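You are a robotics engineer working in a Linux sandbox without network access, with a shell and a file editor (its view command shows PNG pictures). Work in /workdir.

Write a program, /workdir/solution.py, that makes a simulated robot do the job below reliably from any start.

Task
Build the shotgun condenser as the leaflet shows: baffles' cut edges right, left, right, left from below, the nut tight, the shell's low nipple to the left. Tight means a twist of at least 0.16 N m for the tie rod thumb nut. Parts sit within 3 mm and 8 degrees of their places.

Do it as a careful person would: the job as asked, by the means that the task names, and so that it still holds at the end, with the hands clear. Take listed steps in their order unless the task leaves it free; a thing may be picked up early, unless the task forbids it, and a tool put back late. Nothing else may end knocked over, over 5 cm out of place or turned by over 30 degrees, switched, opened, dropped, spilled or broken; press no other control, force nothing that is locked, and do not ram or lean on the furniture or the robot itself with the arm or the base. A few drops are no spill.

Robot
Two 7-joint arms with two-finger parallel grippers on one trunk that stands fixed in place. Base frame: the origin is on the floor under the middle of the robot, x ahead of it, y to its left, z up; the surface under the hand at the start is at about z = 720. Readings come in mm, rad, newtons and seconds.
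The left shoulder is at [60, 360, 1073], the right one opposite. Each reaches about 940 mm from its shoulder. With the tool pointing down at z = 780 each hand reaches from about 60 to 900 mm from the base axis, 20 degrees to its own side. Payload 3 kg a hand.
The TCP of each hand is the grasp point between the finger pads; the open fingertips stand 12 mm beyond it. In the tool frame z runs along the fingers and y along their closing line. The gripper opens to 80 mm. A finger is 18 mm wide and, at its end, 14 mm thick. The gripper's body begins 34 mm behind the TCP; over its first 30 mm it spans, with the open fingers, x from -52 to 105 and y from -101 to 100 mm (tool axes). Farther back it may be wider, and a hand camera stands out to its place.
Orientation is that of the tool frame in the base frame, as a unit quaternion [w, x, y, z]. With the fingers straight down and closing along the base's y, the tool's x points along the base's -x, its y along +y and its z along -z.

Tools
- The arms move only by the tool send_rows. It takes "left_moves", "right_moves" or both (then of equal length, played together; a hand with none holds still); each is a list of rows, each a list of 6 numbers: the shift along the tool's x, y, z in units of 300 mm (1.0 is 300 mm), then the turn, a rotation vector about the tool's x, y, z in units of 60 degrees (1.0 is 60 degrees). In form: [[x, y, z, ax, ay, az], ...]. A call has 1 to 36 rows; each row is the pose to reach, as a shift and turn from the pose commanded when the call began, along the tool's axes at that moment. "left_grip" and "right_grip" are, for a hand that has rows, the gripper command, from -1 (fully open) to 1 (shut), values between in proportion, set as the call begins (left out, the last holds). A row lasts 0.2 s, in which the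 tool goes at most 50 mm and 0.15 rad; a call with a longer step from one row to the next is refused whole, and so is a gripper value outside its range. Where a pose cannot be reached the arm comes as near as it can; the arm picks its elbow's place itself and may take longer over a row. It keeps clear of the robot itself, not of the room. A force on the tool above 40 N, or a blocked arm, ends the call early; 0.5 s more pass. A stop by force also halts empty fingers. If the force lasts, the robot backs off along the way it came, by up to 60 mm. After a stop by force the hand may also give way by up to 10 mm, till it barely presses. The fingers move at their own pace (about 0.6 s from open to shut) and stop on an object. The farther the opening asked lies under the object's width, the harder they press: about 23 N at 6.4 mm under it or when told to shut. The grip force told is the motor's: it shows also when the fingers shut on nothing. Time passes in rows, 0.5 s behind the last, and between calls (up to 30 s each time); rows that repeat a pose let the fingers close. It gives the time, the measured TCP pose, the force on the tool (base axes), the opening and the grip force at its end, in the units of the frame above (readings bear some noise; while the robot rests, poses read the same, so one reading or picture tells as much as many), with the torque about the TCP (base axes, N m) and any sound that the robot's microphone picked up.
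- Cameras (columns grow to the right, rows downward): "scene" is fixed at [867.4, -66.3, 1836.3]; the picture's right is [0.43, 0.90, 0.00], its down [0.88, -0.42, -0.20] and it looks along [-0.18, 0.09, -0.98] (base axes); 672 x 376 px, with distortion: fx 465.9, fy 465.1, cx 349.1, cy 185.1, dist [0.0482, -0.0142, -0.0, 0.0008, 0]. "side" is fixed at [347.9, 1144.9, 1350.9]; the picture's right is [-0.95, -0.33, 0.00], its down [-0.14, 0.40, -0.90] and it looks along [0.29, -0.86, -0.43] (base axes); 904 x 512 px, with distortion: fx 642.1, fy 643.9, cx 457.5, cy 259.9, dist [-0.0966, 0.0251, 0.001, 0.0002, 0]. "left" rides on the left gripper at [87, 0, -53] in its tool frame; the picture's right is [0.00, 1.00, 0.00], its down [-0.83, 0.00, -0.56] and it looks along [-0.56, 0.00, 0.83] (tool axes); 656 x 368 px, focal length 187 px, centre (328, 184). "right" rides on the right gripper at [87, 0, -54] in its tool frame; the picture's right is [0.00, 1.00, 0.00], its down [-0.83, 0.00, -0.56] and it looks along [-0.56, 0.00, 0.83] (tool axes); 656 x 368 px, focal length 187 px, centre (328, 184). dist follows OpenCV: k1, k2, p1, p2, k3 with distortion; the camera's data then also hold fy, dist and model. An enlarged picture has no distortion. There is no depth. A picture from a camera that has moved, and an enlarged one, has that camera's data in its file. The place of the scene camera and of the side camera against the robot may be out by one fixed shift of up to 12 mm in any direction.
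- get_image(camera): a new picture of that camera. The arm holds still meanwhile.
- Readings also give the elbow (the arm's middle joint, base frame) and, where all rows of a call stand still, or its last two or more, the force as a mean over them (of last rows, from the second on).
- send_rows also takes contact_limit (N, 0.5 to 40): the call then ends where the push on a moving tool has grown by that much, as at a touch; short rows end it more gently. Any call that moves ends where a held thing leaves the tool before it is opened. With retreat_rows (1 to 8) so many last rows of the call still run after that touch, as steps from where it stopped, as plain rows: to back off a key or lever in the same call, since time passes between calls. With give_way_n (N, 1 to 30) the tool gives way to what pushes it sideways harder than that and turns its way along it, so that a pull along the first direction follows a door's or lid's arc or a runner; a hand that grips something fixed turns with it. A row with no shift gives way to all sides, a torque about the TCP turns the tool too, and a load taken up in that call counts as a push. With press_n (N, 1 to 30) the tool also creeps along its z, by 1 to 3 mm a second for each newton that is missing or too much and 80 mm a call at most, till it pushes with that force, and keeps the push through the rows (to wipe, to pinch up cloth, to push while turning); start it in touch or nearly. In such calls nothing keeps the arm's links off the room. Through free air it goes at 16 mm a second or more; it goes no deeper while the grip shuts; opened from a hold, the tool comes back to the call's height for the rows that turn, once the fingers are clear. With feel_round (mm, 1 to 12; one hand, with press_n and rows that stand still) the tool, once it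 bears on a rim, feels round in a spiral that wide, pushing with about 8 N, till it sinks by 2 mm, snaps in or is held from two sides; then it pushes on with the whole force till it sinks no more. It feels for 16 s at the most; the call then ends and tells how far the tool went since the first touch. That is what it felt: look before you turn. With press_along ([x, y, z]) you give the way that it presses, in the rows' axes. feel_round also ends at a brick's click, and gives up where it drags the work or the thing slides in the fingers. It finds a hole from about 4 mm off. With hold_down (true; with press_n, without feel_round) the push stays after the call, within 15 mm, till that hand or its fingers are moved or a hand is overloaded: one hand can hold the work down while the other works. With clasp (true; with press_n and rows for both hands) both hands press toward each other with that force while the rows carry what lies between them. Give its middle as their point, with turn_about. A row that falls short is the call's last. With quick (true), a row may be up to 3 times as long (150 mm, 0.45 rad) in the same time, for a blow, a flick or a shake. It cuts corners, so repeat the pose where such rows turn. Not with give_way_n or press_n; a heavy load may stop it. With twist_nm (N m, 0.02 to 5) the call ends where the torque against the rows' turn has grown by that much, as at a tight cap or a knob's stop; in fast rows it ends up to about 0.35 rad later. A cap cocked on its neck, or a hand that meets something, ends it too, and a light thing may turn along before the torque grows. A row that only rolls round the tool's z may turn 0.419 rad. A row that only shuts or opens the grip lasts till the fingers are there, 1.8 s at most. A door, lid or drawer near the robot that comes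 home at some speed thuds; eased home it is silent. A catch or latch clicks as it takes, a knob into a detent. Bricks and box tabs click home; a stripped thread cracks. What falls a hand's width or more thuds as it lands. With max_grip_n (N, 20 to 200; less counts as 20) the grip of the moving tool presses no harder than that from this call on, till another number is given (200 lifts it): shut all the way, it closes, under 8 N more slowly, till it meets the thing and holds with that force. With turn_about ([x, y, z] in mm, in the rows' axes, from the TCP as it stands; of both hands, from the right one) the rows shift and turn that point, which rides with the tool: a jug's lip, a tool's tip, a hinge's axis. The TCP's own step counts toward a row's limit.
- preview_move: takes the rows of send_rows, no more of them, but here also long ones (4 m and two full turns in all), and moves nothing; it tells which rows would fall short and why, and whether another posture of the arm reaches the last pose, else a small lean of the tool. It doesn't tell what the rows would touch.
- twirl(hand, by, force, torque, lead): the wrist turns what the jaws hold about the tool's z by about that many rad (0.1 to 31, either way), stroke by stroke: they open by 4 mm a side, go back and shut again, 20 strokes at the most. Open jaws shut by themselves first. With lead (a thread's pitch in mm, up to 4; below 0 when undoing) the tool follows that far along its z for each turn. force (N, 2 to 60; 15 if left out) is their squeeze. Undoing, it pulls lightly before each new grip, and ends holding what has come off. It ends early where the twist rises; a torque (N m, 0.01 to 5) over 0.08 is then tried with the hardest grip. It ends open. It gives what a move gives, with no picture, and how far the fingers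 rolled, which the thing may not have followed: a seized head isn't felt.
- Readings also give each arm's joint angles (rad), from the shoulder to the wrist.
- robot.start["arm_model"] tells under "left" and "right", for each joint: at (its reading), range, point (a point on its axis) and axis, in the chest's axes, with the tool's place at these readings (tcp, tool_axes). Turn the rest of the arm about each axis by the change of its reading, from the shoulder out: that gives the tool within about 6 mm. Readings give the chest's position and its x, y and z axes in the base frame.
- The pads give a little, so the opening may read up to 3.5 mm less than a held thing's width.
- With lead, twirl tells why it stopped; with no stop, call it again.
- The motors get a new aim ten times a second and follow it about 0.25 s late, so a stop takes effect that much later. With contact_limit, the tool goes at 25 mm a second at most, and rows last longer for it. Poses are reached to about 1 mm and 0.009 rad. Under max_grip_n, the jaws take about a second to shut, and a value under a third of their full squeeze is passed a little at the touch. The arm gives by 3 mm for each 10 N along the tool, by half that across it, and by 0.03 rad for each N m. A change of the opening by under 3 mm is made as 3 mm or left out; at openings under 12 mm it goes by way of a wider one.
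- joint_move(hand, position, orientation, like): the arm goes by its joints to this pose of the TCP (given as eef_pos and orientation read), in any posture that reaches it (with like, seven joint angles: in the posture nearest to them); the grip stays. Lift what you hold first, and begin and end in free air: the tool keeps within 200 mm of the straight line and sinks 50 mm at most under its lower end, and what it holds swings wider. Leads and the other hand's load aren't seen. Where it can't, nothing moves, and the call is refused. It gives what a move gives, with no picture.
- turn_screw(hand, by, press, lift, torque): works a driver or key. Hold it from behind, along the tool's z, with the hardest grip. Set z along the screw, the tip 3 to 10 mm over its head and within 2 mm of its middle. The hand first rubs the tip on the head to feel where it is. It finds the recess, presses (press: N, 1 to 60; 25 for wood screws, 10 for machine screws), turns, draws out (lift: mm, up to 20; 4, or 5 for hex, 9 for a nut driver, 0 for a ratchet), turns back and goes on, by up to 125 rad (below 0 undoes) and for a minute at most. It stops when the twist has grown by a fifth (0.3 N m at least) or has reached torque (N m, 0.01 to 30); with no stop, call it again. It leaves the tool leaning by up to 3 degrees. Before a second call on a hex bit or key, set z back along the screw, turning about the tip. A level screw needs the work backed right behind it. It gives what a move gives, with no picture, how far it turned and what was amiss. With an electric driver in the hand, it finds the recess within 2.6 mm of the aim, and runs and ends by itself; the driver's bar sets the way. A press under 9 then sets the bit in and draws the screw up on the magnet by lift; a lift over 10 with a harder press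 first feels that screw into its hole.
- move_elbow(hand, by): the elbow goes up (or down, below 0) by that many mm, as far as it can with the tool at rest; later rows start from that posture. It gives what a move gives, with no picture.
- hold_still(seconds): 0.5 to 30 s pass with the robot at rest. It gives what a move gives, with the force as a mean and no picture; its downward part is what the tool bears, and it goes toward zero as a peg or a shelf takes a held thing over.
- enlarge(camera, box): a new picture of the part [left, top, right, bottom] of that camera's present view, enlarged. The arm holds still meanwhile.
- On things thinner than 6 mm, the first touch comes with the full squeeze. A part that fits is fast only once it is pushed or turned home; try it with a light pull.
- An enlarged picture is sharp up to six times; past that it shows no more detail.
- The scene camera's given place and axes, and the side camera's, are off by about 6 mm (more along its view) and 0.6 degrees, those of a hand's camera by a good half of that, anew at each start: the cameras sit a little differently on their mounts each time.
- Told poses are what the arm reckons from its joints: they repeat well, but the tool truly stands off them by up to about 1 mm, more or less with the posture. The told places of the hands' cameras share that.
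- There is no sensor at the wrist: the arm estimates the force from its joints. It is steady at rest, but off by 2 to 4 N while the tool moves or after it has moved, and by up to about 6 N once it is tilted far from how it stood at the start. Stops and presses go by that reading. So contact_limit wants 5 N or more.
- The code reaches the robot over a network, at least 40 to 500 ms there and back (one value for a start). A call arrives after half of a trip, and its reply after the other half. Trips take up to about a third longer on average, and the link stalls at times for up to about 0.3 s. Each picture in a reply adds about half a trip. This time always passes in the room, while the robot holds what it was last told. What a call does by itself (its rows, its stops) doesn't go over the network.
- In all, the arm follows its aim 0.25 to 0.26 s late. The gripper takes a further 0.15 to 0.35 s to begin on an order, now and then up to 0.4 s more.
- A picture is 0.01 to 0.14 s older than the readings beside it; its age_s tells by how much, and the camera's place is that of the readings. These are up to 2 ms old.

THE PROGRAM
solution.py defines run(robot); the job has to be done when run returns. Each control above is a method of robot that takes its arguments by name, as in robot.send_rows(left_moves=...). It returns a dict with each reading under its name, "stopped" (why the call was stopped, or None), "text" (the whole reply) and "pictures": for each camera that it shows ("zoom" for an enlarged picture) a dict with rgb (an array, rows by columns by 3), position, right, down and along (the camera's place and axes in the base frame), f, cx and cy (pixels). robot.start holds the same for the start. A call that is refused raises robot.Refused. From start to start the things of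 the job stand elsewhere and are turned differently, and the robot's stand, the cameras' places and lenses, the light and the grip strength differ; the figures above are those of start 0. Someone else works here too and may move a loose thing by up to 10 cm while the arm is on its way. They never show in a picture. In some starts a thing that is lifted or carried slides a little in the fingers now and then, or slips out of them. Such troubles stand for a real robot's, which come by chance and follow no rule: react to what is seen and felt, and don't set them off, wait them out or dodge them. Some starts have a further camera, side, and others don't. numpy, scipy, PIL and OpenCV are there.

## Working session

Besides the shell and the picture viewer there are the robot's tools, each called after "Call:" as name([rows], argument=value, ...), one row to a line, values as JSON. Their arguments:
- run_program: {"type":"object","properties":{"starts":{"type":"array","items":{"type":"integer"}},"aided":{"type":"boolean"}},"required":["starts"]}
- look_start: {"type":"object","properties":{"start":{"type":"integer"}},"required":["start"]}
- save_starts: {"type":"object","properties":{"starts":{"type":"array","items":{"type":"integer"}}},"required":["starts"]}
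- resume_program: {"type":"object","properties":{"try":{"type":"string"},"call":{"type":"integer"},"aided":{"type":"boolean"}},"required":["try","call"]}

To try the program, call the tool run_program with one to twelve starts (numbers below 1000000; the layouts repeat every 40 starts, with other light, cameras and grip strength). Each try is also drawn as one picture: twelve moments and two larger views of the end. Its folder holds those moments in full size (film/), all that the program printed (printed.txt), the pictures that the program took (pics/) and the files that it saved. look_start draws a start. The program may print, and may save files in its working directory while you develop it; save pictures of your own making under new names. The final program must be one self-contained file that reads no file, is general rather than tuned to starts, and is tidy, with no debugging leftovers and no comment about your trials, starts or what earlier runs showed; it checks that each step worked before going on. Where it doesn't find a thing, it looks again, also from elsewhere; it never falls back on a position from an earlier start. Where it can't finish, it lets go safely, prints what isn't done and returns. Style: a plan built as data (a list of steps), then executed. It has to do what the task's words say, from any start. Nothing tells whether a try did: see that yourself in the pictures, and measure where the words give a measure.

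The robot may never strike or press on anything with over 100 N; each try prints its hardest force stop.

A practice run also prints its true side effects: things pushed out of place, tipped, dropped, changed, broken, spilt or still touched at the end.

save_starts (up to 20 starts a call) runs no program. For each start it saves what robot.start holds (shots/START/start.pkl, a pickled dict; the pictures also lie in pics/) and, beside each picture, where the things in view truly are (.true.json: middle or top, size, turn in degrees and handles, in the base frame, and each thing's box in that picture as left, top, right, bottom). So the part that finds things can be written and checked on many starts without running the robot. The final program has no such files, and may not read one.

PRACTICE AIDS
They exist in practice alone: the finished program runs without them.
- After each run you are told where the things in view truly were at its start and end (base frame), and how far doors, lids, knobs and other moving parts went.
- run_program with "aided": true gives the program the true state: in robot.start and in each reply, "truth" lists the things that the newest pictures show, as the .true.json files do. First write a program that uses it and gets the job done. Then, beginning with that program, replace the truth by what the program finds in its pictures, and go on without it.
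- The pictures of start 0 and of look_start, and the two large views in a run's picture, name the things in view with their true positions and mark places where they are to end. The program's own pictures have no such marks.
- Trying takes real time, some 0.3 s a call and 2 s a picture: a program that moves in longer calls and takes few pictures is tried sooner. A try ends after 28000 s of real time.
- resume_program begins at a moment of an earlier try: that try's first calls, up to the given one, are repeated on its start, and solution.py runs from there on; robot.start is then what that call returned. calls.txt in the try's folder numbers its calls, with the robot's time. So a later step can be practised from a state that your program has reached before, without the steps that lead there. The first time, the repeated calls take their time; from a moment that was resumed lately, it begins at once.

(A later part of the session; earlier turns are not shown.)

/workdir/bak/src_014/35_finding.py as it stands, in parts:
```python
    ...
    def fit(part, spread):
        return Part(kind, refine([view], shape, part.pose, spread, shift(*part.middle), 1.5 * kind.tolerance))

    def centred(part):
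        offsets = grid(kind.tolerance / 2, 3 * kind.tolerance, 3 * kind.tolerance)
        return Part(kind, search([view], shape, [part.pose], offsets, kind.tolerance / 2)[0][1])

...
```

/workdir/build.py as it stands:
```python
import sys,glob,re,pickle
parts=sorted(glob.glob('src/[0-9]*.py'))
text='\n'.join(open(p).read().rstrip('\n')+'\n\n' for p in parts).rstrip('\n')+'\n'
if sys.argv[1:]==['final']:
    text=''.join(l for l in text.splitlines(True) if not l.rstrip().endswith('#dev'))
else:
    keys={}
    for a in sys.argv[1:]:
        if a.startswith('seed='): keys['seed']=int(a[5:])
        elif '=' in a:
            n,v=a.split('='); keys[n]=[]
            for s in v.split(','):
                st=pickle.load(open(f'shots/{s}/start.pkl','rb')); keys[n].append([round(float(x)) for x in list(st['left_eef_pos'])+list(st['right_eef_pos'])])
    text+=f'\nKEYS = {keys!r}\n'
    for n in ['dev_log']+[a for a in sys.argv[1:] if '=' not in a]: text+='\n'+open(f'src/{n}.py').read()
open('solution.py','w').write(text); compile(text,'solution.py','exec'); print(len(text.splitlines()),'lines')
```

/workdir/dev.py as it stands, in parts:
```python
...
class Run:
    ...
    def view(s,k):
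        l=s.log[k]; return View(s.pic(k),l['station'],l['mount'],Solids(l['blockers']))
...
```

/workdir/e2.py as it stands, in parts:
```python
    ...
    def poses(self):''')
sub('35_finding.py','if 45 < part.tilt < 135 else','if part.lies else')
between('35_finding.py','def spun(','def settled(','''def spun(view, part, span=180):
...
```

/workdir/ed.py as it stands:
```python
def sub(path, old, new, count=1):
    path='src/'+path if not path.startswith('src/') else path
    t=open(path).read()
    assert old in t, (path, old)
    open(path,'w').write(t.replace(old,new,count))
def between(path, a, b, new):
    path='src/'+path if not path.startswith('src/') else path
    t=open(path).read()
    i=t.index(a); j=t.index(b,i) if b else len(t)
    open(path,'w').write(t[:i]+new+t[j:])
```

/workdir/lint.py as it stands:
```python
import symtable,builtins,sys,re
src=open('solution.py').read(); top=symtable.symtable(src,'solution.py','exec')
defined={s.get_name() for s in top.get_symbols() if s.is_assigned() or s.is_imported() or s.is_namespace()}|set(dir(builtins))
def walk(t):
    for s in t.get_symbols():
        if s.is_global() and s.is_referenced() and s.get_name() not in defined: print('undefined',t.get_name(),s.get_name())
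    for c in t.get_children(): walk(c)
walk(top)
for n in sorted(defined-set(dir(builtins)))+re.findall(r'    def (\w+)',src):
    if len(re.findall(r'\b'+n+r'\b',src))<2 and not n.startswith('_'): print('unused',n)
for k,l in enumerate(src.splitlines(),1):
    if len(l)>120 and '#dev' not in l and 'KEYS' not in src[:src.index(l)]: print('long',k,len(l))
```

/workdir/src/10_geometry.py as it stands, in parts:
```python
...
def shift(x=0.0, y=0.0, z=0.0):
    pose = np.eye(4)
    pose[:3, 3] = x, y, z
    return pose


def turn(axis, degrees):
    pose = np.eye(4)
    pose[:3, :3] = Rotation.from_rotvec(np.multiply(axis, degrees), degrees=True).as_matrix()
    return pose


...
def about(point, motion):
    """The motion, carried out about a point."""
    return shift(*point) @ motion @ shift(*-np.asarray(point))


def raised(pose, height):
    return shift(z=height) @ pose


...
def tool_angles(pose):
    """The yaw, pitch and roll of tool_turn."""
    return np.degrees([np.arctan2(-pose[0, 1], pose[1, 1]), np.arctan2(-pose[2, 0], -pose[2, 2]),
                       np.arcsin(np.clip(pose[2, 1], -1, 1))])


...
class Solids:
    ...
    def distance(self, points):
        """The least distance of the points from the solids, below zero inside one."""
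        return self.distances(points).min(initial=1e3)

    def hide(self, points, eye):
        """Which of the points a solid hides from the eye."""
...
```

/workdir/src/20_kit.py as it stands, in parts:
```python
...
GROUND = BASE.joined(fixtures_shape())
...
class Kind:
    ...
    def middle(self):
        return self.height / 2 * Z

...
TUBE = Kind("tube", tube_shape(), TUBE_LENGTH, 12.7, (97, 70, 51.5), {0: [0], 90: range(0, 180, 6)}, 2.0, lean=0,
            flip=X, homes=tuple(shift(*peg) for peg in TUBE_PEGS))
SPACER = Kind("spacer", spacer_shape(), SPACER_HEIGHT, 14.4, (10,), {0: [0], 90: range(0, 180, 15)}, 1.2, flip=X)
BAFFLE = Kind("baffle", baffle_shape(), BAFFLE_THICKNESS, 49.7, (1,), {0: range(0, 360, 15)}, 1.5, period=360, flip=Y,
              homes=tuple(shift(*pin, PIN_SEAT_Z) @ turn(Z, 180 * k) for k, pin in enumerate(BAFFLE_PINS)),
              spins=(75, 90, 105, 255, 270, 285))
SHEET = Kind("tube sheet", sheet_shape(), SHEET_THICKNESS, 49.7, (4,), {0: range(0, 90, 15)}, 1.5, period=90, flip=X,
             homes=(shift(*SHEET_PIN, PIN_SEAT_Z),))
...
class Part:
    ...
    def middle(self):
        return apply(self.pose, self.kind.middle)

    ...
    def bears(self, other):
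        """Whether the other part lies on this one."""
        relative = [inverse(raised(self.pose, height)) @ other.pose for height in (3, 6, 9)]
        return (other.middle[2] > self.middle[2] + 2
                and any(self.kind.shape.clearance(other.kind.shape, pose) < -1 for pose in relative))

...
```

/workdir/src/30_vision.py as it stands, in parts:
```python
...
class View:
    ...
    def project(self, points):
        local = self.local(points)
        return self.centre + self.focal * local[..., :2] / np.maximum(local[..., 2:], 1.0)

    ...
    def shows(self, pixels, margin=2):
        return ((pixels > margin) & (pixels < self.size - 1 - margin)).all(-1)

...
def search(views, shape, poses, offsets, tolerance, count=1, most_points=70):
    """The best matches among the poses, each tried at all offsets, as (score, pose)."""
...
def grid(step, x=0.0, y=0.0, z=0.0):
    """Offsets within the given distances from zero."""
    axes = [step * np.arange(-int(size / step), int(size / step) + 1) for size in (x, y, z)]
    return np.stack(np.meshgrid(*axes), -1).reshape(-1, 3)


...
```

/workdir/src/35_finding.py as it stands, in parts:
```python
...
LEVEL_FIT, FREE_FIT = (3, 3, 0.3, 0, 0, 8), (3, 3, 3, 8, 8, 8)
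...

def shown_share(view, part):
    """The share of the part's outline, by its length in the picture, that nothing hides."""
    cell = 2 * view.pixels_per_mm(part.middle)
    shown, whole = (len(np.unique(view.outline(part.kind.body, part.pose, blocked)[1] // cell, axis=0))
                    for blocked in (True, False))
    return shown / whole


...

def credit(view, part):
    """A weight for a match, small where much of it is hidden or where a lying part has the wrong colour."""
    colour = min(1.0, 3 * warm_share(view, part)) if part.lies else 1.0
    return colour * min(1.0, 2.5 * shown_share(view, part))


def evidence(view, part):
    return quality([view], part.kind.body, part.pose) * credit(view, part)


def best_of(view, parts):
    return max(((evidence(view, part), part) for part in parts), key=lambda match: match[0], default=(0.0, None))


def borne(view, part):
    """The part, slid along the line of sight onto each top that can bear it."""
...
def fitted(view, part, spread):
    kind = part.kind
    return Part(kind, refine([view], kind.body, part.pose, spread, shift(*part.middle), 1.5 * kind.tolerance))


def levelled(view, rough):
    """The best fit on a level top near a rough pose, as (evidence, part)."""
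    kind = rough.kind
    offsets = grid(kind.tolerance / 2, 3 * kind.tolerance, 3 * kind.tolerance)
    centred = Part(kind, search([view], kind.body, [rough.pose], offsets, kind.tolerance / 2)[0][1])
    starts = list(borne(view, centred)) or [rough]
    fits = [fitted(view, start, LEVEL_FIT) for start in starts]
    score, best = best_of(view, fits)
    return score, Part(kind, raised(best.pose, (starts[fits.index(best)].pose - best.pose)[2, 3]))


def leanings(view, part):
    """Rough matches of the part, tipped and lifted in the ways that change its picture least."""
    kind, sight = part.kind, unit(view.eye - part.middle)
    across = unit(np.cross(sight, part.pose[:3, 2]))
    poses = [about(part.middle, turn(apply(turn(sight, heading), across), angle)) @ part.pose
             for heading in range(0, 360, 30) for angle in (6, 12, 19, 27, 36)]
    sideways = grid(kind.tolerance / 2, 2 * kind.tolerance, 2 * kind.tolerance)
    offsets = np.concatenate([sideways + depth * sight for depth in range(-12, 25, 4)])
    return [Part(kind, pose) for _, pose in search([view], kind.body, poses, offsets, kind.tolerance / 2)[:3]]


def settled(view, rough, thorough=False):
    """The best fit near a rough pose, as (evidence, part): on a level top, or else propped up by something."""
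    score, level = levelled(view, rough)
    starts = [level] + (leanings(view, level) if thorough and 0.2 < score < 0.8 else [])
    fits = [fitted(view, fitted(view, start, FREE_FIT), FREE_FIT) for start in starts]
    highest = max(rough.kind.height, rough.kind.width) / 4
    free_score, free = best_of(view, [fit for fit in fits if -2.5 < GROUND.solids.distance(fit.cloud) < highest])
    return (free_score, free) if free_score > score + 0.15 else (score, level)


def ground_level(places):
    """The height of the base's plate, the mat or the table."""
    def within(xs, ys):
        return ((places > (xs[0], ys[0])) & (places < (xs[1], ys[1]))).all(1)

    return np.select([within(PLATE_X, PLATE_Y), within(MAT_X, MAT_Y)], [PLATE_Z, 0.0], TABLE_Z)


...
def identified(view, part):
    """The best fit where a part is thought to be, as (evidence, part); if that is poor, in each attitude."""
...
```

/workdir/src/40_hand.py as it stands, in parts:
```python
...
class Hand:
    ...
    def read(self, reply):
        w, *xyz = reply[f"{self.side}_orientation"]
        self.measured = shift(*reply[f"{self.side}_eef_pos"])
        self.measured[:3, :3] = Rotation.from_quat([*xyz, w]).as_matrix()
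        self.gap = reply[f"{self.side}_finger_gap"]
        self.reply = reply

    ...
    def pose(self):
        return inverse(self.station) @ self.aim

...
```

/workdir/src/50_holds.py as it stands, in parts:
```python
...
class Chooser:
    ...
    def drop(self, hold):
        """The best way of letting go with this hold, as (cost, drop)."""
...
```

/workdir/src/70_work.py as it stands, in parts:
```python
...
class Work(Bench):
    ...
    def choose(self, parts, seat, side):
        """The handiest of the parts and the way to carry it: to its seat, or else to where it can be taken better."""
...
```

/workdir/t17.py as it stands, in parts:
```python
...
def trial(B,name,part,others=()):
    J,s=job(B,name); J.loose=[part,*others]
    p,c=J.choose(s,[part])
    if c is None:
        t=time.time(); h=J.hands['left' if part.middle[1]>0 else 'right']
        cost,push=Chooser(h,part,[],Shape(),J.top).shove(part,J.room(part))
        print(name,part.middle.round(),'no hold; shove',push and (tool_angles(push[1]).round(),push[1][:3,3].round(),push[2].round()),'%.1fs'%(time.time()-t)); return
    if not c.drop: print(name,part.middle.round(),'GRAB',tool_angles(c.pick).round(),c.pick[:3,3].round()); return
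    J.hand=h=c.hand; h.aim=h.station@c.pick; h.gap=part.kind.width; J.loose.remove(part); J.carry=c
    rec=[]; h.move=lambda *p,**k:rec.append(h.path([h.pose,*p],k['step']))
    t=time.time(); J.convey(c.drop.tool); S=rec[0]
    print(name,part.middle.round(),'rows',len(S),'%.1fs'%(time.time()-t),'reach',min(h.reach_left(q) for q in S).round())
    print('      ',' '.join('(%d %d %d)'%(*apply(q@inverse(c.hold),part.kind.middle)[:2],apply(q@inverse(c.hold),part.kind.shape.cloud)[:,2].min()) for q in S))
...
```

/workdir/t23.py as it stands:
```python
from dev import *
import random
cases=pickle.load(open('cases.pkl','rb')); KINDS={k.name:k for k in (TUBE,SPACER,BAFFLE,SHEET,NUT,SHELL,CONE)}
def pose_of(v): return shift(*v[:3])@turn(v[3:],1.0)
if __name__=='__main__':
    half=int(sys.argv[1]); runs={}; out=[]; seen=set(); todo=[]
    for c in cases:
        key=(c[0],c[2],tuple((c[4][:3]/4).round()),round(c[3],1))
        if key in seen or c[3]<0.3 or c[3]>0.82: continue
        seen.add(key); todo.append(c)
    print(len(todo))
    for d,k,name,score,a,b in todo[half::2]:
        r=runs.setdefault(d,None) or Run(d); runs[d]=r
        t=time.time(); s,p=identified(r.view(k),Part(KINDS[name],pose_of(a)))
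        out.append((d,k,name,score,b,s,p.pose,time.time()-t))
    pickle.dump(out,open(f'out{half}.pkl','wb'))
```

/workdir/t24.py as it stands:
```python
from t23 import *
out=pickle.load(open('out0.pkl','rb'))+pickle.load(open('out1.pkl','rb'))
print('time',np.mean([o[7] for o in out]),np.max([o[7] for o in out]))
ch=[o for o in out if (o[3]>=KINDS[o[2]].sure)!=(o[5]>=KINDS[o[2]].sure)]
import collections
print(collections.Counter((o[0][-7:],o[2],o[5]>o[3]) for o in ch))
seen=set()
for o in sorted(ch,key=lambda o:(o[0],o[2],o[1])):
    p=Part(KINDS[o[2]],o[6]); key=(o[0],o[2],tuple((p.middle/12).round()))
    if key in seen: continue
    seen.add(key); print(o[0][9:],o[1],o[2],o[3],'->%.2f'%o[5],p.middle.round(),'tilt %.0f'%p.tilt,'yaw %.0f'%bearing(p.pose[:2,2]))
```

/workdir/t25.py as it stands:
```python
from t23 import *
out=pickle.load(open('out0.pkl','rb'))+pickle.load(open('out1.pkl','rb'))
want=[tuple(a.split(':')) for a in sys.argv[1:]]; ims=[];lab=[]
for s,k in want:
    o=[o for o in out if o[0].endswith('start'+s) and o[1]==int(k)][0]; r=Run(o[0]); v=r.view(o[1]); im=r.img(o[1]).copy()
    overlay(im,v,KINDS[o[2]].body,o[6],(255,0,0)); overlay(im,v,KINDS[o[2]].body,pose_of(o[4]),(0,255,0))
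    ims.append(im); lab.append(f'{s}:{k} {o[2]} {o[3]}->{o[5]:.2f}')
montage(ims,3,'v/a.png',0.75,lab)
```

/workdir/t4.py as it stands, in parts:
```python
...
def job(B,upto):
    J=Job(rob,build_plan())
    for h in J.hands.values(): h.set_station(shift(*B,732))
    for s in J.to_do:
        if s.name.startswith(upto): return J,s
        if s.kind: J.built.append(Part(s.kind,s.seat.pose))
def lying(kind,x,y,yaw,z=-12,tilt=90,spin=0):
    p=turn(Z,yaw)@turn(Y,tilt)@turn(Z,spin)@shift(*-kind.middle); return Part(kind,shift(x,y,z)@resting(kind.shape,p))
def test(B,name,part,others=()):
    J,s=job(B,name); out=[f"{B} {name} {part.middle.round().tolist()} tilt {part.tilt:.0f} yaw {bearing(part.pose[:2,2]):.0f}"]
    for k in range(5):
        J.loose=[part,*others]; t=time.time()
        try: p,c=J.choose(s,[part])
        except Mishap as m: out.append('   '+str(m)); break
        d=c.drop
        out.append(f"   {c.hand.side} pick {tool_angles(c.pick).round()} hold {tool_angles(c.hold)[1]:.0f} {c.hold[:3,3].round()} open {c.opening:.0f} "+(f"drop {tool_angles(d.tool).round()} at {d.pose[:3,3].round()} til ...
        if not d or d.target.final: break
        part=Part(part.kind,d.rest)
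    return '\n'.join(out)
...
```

View /workdir/v/a.png

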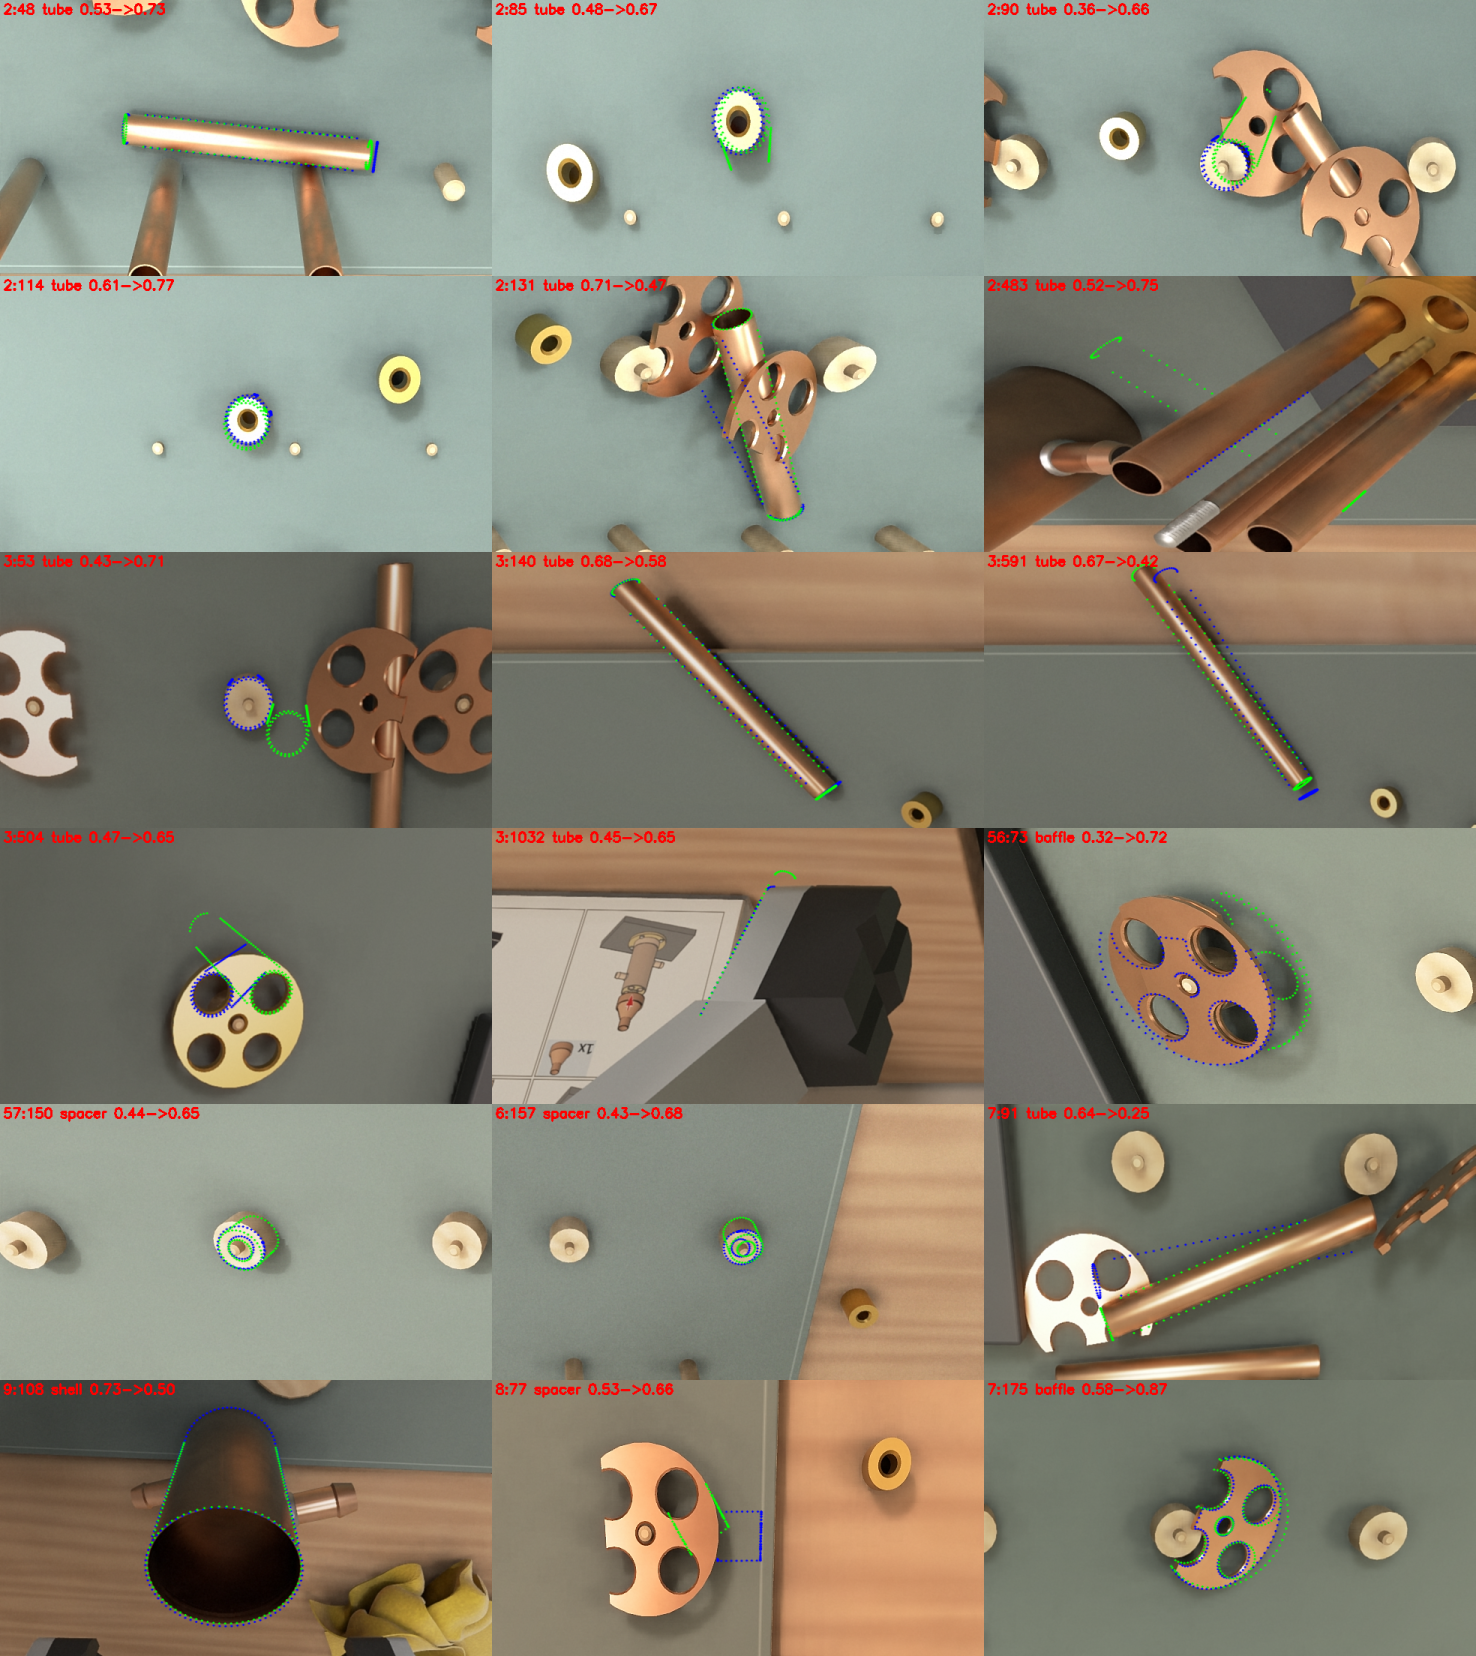

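```bash
cd /workdir && cat > t26.py <<'E'
from t23 import *
old={}; exec(''.join(open(p).read()+'\n' for p in sorted(glob.glob('bak/src_014/[0-9]*.py'))),old)
for s,k in ((3,591),(3,140),(7,91),(2,131),(9,108),(2,48)):
    c=[c for c in cases if c[0].endswith(f'start{s}') and c[1]==k][0]; r=Run(c[0]); v=r.view(k); kind=KINDS[c[2]]
    okind={x.name:x for x in old.values() if isinstance(x,old['Kind'])}[c[2]]
    so,po=old['identified'](v,old['Part'](okind,pose_of(c[4])))
    p=Part(kind,pose_of(c[4])); sl,pl=levelled(v,p); sn,pn=identified(v,p)
    print(s,k,c[3],'old now %.2f'%so,po.middle.round(1),'| lev %.2f'%sl,pl.middle.round(1),'| new %.2f'%sn,pn.middle.round(1),'| logged',Part(kind,pose_of(c[5])).middle.round(1),'%.2f'%evidence(v,Part(kind,pose_of(c[5]))),'| in',p.middle.round(1))
E
python3 t26.py
```

```text
3 591 0.67 old now 0.42 [-148.    41.3    6.2] | lev 0.42 [-148.    41.3    6.2] | new 0.42 [-148.    41.3    6.2] | logged [-151.3   35.1    6.1] 0.67 | in [-148.4   39.7    6.2]
3 140 0.68 old now 0.58 [-152.4   36.3    6.1] | lev 0.35 [-148.3   40.9    6.2] | new 0.58 [-152.4   36.3    6.2] | logged [-151.6   35.     6.1] 0.68 | in [-149.4   41.7    6.1]
7 91 0.64 old now 0.25 [ 29.4 168.2   6.2] | lev 0.25 [ 29.4 168.2   6.2] | new 0.25 [ 29.4 168.2   6.2] | logged [ 33.2 169.9  12.9] 0.64 | in [ 25.9 166.1  12.1]
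2 131 0.71 old now 0.47 [ 26.2 269.9   6.2] | lev 0.47 [ 26.2 269.9   6.2] | new 0.47 [ 26.2 269.9   6.2] | logged [ 23.9 275.5   6.1] 0.71 | in [ 25.1 269.    6.2]
9 108 0.73 old now 0.78 [ 125.7 -249.2   49.3] | lev 0.50 [ 124.8 -249.1   51.6] | new 0.50 [ 124.8 -249.1   51.5] | logged [ 125.6 -249.1   49.6] 0.72 | in [ 124.9 -250.    51.4]
2 48 0.53 old now 0.52 [ 63.7 274.8   6.2] | lev 0.52 [ 63.7 274.8   6.2] | new 0.73 [ 61.2 275.1  16.1] | logged [ 64.2 274.7   6.2] 0.53 | in [ 63.5 274.3   6.1]
```

```bash
cd /workdir && python3 - <<'E'
from ed import *
between('35_finding.py','def shown_share','def evidence','''def credit(view, part):
    """A weight for a match, small where much of it is hidden or where a lying part has the wrong colour."""
    body = 0.2 * part.middle + 0.8 * part.cloud
    pixels = view.project(body)
    columns, rows = pixels[view.shows(pixels) & ~view.blockers.hide(body, view.eye)].astype(int).T
    red, _, blue = view.image[rows, columns].T
    warm = ((red > 1.3 * blue) | (red > 248)).sum() / max(len(red), 1)
    return min(1.0, 2.5 * len(red) / len(body)) * (min(1.0, 3 * warm) if part.lies else 1.0)


''')
between('35_finding.py','def levelled','def leanings','''def centred(view, part):
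    """The part, slid and swung a little on its level to where it matches best."""
    kind = part.kind
    swings = np.arange(-4.5, 5, 1.5) if part.lies else [0]
    poses = [about(part.middle, turn(Z, swing)) @ part.pose for swing in swings]
    offsets = grid(kind.tolerance / 2, 4 * kind.tolerance, 4 * kind.tolerance)
    return Part(kind, search([view], kind.body, poses, offsets, kind.tolerance / 2)[0][1])


def levelled(view, rough):
    """The best fit on a level top near a rough pose, as (evidence, part)."""
    starts = [centred(view, part) for part in borne(view, centred(view, rough))] or [rough]
    fits = [fitted(view, start, LEVEL_FIT) for start in starts]
    score, best = best_of(view, fits)
    return score, Part(rough.kind, raised(best.pose, (starts[fits.index(best)].pose - best.pose)[2, 3]))


''')
between('35_finding.py','def settled','def ground_level','''def settled(view, rough, thorough=False):
    """The best fit near a rough pose, as (evidence, part): on a level top, or else propped up by something."""
    score, level = levelled(view, rough)
    sprawls = rough.kind.is_flat or (rough.lies and rough.kind.height > 50)
    starts = [level] + (leanings(view, level) if thorough and sprawls and 0.2 < score < 0.8 else [])
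    fits = [fitted(view, fitted(view, start, FREE_FIT), FREE_FIT) for start in starts]
    highest = 15 if sprawls else 2.5
    free_score, free = best_of(view, [fit for fit in fits if -4 < GROUND.solids.distance(fit.cloud) < highest])
    return (free_score, free) if free_score > score + 0.15 else (score, level)


''')
E
python3 t26.py; sed -i 's/c\[3\]<0.3 or c\[3\]>0.82/c[3]<(0.42 if c[2]=="tube" else 0.3) or c[3]>0.82/' t23.py; (OMP_NUM_THREADS=1 python3 t23.py 0 & OMP_NUM_THREADS=1 python3 t23.py 1; wait); python3 t24.py
```

```text
3 591 0.67 old now 0.42 [-148.    41.3    6.2] | lev 0.67 [-151.3   35.2    6.2] | new 0.67 [-151.3   35.2    6.2] | logged [-151.3   35.1    6.1] 0.67 | in [-148.4   39.7    6.2]
3 140 0.68 old now 0.58 [-152.4   36.3    6.1] | lev 0.68 [-151.6   35.     6.2] | new 0.68 [-151.6   35.     6.2] | logged [-151.6   35.     6.1] 0.68 | in [-149.4   41.7    6.1]
7 91 0.64 old now 0.25 [ 29.4 168.2   6.2] | lev 0.10 [ 36.6 168.9   6.2] | new 0.57 [ 32.9 168.6  12.2] | logged [ 33.2 169.9  12.9] 0.64 | in [ 25.9 166.1  12.1]
2 131 0.71 old now 0.47 [ 26.2 269.9   6.2] | lev 0.54 [ 25.  276.2   6.2] | new 0.72 [ 23.7 275.3   6.1] | logged [ 23.9 275.5   6.1] 0.71 | in [ 25.1 269.    6.2]
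9 108 0.73 old now 0.78 [ 125.7 -249.2   49.3] | lev 0.50 [ 124.8 -249.1   51.6] | new 0.82 [ 126.9 -249.4   48.5] | logged [ 125.6 -249.1   49.6] 0.72 | in [ 124.9 -250.    51.4]
2 48 0.53 old now 0.52 [ 63.7 274.8   6.2] | lev 0.53 [ 64.2 274.7   6.2] | new 0.78 [ 63.1 275.    9.6] | logged [ 64.2 274.7   6.2] 0.53 | in [ 63.5 274.3   6.1]
575
575
time 1.64604020367498 4.756417512893677
Counter({('_start2', 'tube', True): 11, ('_start3', 'tube', True): 10, ('_start6', 'baffle', True): 4, ('_start2', 'tube', False): 3, ('_start3', 'tube', False): 3, ('_start7', 'baffle', True): 3, ('start56', 'baffle', True): 2, ('start57', 'spacer', False): 2, ('_start6', 'tube', False): 2, ('_start7', 'tube', True): 2, ('_start6', 'shell', True): 1, ('_start7', 'tube', False): 1, ('_start7', 'baffle', False): 1, ('_start8', 'spacer', False): 1})
start2 48 tube 0.53 ->0.78 [ 63. 275.  10.] tilt 95 yaw 82
start2 62 tube 0.61 ->0.71 [ 76. 178.  58.] tilt 0 yaw 120
start2 86 tube 0.63 ->0.38 [-86. 213.  52.] tilt 0 yaw 5
start2 114 tube 0.61 ->0.77 [-97. 200.  52.] tilt 6 yaw 161
start2 130 tube 0.51 ->0.73 [ 24. 276.   5.] tilt 92 yaw 36
start2 144 tube 0.62 ->0.61 [-93. 257.  52.] tilt 0 yaw -150
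start2 220 tube 0.63 ->0.47 [-112.  242.   52.] tilt 0 yaw -142
start2 370 tube 0.58 ->0.76 [250. 462.  -0.] tilt 82 yaw 101
start2 668 tube 0.55 ->0.65 [-119.  433.    6.] tilt 90 yaw 179
start2 669 tube 0.6 ->0.76 [234. 445.  -6.] tilt 90 yaw 89
start2 844 tube 0.59 ->0.63 [241. 446.  -6.] tilt 90 yaw 89
start3 63 tube 0.42 ->0.68 [  7. 279.  14.] tilt 86 yaw -179
start3 66 tube 0.67 ->0.51 [ 75. 180.  58.] tilt 0 yaw 94
start3 75 tube 0.47 ->0.79 [-126.  249.   53.] tilt 6 yaw -111
start3 76 tube 0.48 ->0.64 [-89. 171.  52.] tilt 9 yaw 149
start3 118 tube 0.56 ->0.66 [  7. 270.   6.] tilt 90 yaw -177
start3 135 tube 0.51 ->0.67 [-151.   34.    6.] tilt 90 yaw 30
start3 256 tube 0.43 ->0.63 [252. 511.  40.] tilt 0 yaw -127
start3 379 tube 0.73 ->0.50 [-128.  244.   52.] tilt 0 yaw -87
start3 687 tube 0.64 ->0.49 [-96. 175.  52.] tilt 0 yaw 79
start56 73 baffle 0.32 ->0.72 [ -1. 137.  17.] tilt 0 yaw -59
start57 57 spacer 0.67 ->0.19 [147. 434.  -5.] tilt 90 yaw 153
start57 58 spacer 0.64 ->0.31 [149. 443.  -4.] tilt 18 yaw -13
start6 117 baffle 0.36 ->0.83 [ -1. 217.  16.] tilt 22 yaw 123
start6 11 shell 0.41 ->0.73 [  66. -219.   49.] tilt 1 yaw 127
start6 76 tube 0.63 ->0.44 [ 88. 226.  30.] tilt 83 yaw 109
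start6 77 tube 0.62 ->0.19 [ 96. 271.  22.] tilt 90 yaw 114
start7 139 baffle 0.42 ->0.82 [ -2. 234.   6.] tilt 21 yaw 83
start7 177 baffle 0.79 ->0.57 [  2. 112.   8.] tilt 23 yaw -88
start7 55 tube 0.61 ->0.63 [ 71. 153.   6.] tilt 90 yaw 96
start7 70 tube 0.42 ->0.67 [ 35. 168.   6.] tilt 90 yaw 111
start8 70 spacer 0.66 ->0.52 [ -8. 390.  13.] tilt 90 yaw 121
```

```bash
cd /workdir && python3 t25.py 2:370 2:668 2:669 3:63 57:57 57:58 6:76 6:77 7:177 8:70 7:91 2:48
```

```text
(no output)
```

View /workdir/v/a.png

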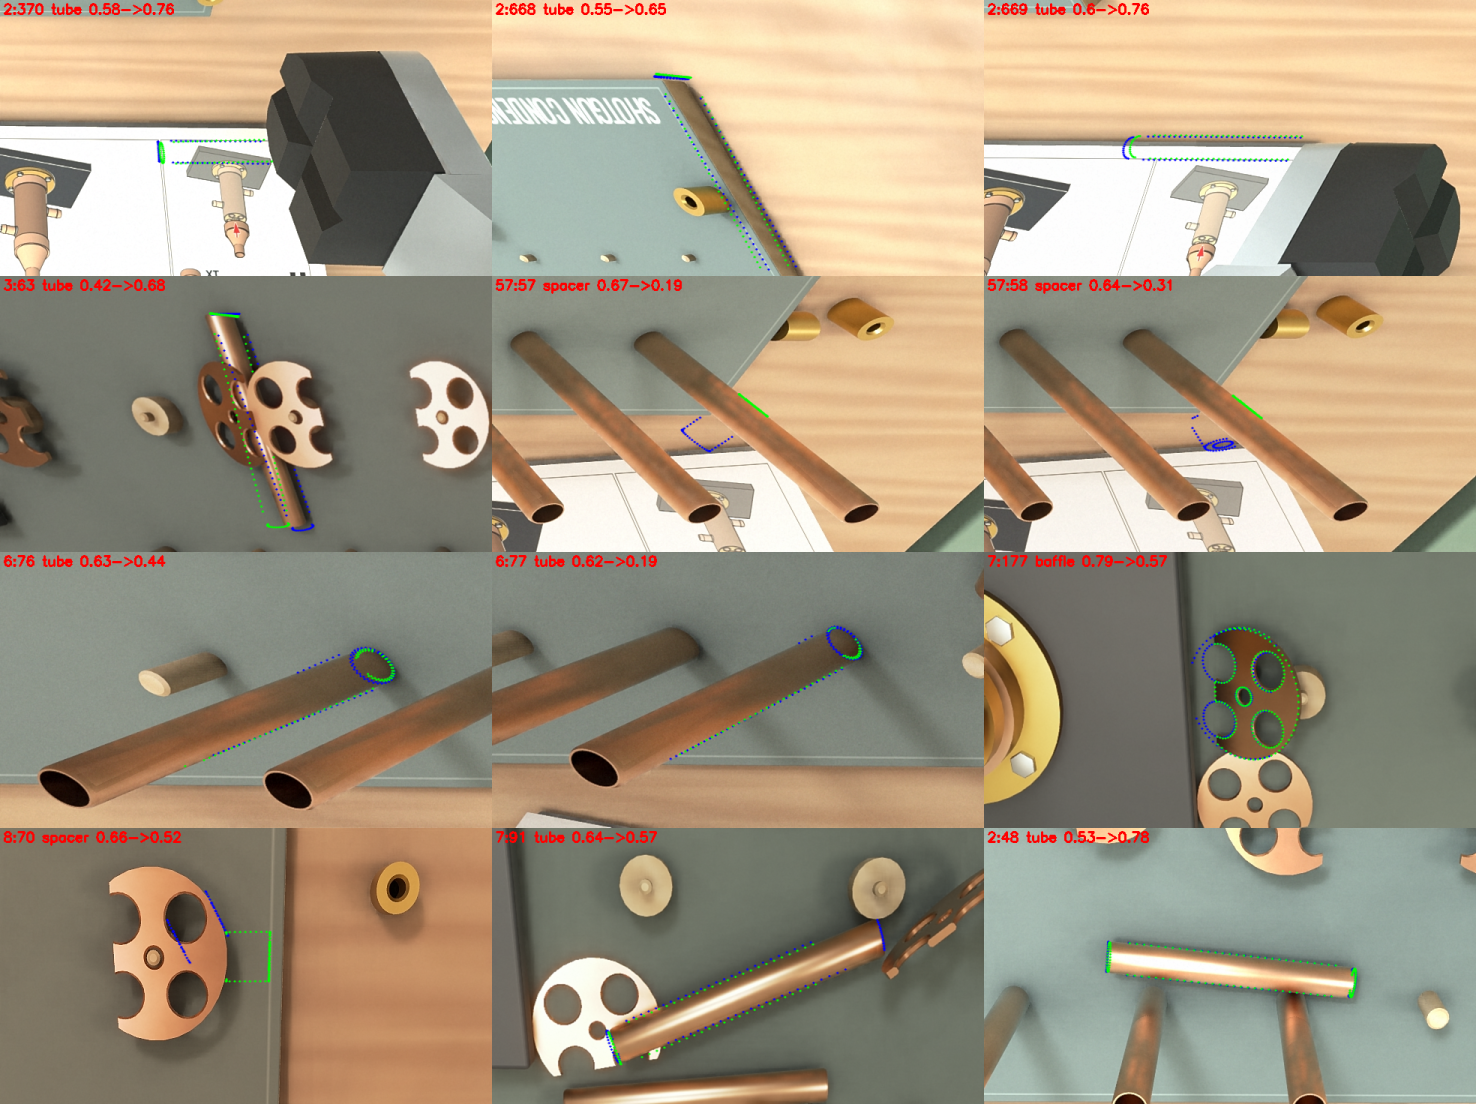

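```bash
cd /workdir && python3 - <<'E'
from ed import *
sub('35_finding.py','((red > 1.3 * blue) | (red > 248)).sum()','((red > 1.3 * blue) | (red > np.maximum(248, blue + 15))).sum()')
between('35_finding.py','def settled','def ground_level','''def look_alikes(part):
    """The part, and for a baffle the turns that leave its holes where they are."""
    turns = (0, 90, 180, 270) if part.kind is BAFFLE else (0,)
    return [Part(part.kind, part.pose @ turn(Z, angle)) for angle in turns]


def settled(view, rough, thorough=False):
    """The best fit near a rough pose, as (evidence, part): on a level top, or else propped up by something."""
    score, level = levelled(view, rough)
    sprawls = rough.kind.is_flat or (rough.lies and rough.kind.height > 50)
    starts = [level] + (leanings(view, level) if thorough and sprawls and 0.2 < score < 0.8 else [])
    fits = [fitted(view, fitted(view, start, FREE_FIT), FREE_FIT) for start in starts]
    fits = [fit for fit in fits if -4 < GROUND.solids.distance(fit.cloud) < (15 if sprawls else 2.5)]
    free_score, free = best_of(view, [twin for fit in fits for twin in look_alikes(fit)])
    return (free_score, free) if free_score > score + 0.15 else (score, level)


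''')
sub('35_finding.py','''    fits = [fitted(view, start, LEVEL_FIT) for start in starts]
    score, best = best_of(view, fits)
    return score, Part(rough.kind, raised(best.pose, (starts[fits.index(best)].pose - best.pose)[2, 3]))
''','''    start_of = {twin: start for start in starts for twin in look_alikes(fitted(view, start, LEVEL_FIT))}
    score, best = best_of(view, start_of)
    return score, Part(rough.kind, raised(best.pose, (start_of[best].pose - best.pose)[2, 3]))
''')
E
sed -i 's/p,c=J.choose(s,\[part\])/p,c=J.choose([part],s.seat,s.side)/; s/try: p,c=J.choose(s,\[part\])/try: p,c=J.choose([part],s.seat,s.side)/' t17.py t4.py
cat > t27.py <<'E'
from t17 import *
trial((735,55),'spacer 5',lying(SPACER,110,433,0,-12,0)); trial((735,55),'spacer 5',lying(SPACER,109,434,0,-12,0));trial((635,55),'spacer 5',lying(SPACER,140,400,0,-12,0)); trial((635,55),'spacer 5',lying(SPACER,140,200,0,-12,0)); trial((635,55),'spacer 5',lying(SPACER,140,200,0,-12,90))
trial((635,-45),'spacer 2',lying(SPACER,200,300,85))
for x,y,yaw in((190,300,84),(161.5,200,90),(137.6,250,90),(-177.5,200,90)): trial((635,-45),'tube 2',lying(TUBE,x,y,yaw))
trial((635,-45),'tube 2',lying(TUBE,0,96.5,0,0)); trial((635,-45),'tube 2',lying(TUBE,66.5,20,90,0))
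sh=Part(SHEET,shift(-12,-58,19)@turn(X,7)); print(sh.is_propped,Part(SHEET,SHEET.homes[0]).is_propped,lying(BAFFLE,-100,200,0,0,0).is_propped); trial((635,5),'tube sheet',sh)
tb=lying(TUBE,23,273,36,0); bf=Part(BAFFLE,shift(28,275,13)@turn(Y,8)); print(tb.bears(bf),bf.bears(tb),tb.bears(Part(BAFFLE,BAFFLE.homes[2])),tb.bears(Part(BAFFLE,BAFFLE.homes[0])))
J,s=job((635,5),'tube 3'); J.loose=[tb,bf]; p,c=J.choose([bf],None,'left'); print(tool_angles(c.pick),c.drop and c.drop.pose[:3,3])
E
python3 t27.py
```

```text
spacer 5 [110. 433.  -4.] no hold; shove (array([-0., 12.,  0.]), array([134., 439.,   4.]), array([-40.,   0.,   0.])) 0.2s
spacer 5 [109. 434.  -4.] no hold; shove (array([-0., 12.,  0.]), array([133., 438.,   4.]), array([-40.,   0.,   0.])) 0.2s
      convey [40, 56, 56, 56, 56, 56, 56, 56, 56, 56, 57, 57, 57, 131, 144, 144, 169, 182, 182, 182]
spacer 5 [140. 400.  -4.] rows 28 0.2s reach 95.0
       (139 400 -10) (139 400 -7) (139 400 -2) (139 400 5) (139 400 17) (139 400 22) (114 400 38) (90 400 38) (65 400 38) (40 400 38) (37 373 38) (34 346 38) (32 320 38) (29 293 38) (26 266 38) (24 240 39) (21 213 39) (18 186 39) (17 177 64) (16 168 89) (16 160 114) (13 133 127) (10 106 127) (9 93 140) (8 80 152) (5 53 165) (2 26 165) (0 0 165)
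      convey [40, 63, 63, 63, 63, 63, 132, 146, 146, 146, 176, 182, 182, 182]
spacer 5 [140. 200.  -4.] rows 23 0.2s reach 94.0
       (139 200 -10) (139 200 -7) (139 200 -2) (139 200 5) (139 200 17) (139 200 22) (127 200 34) (114 200 45) (90 200 45) (65 200 45) (40 200 45) (35 177 45) (34 170 68) (32 162 91) (31 155 114) (26 133 128) (22 111 128) (17 88 128) (15 77 144) (13 66 159) (8 44 165) (4 22 165) (0 0 165)
      convey [49, 60, 60, 60, 58, 58, 58, 46, 46, 45]
spacer 5 [140. 200.  -5.] rows 15 0.1s reach 92.0
       (140 200 -10) (140 200 -7) (140 200 -2) (140 200 5) (140 200 17) (140 200 32) (110 203 43) (81 206 43) (51 210 43) (22 213 41) (-7 216 41) (-36 220 41) (-66 223 29) (-95 226 29) (-125 230 22)
spacer 2 [200. 300.  -5.] GRAB [-0. 16. -0.] [200. 300.  12.]
tube 2 [190. 300.  -6.] no hold; shove None 0.4s
tube 2 [162. 200.  -6.] no hold; shove (array([-0., 12.,  0.]), array([156., 273.,   4.]), array([  -0., -160.,    0.])) 0.5s
tube 2 [138. 250.  -6.] no hold; shove None 0.5s
tube 2 [-178.  200.   -6.] no hold; shove (array([-0., -0.,  0.]), array([-181.,  127.,    2.]), array([  0., 240.,   0.])) 1.5s
tube 2 [ 0. 96.  6.] no hold; shove (array([-90.,  -0.,   0.]), array([-73., 100.,  14.]), array([80.,  0.,  0.])) 0.8s
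tube 2 [66. 20.  6.] no hold; shove None 1.1s
True False False
      convey [169, 173, 176, 180, 180, 180, 180, 180, 179, 179, 179, 179, 179, 179]
tube sheet [-12. -58.  22.] rows 22 0.1s reach 173.0
       (-11 -58 17) (-11 -58 20) (-11 -58 25) (-11 -58 33) (-11 -58 45) (-11 -58 72) (-11 -58 99) (-11 -58 126) (-11 -58 153) (-10 -53 157) (-9 -49 161) (-8 -44 165) (-7 -39 165) (-6 -35 165) (-5 -31 165) (-4 -26 165) (-3 -22 165) (-2 -17 165) (-2 -13 165) (-1 -8 166) (0 -4 166) (0 0 166)
True False False False
[-90.   0.  -8.] [ 44.61 135.     7.67]
```

```bash
cd /workdir && grep -n "^KEYS" runs/014_start2/solution.py | cut -c1-300; python3 build.py inject=2,3,6,7,8 && python3 lint.py; rm -rf bak/src_015; cp -r src bak/src_015
```

```text
1939:KEYS = {'inject': [[530, 397, 1037, 406, -58, 1074], [598, 304, 1039, 655, -175, 1063], [449, 361, 1009, 589, -112, 1041], [541, 224, 1006, 561, -253, 1020]], 'high': [[485, 294, 1067, 665, -128, 1062]], 'unwind': [[485, 294, 1067, 665, -128, 1062]]}
2116 lines
undefined top self
undefined top part
long 2038 193
```

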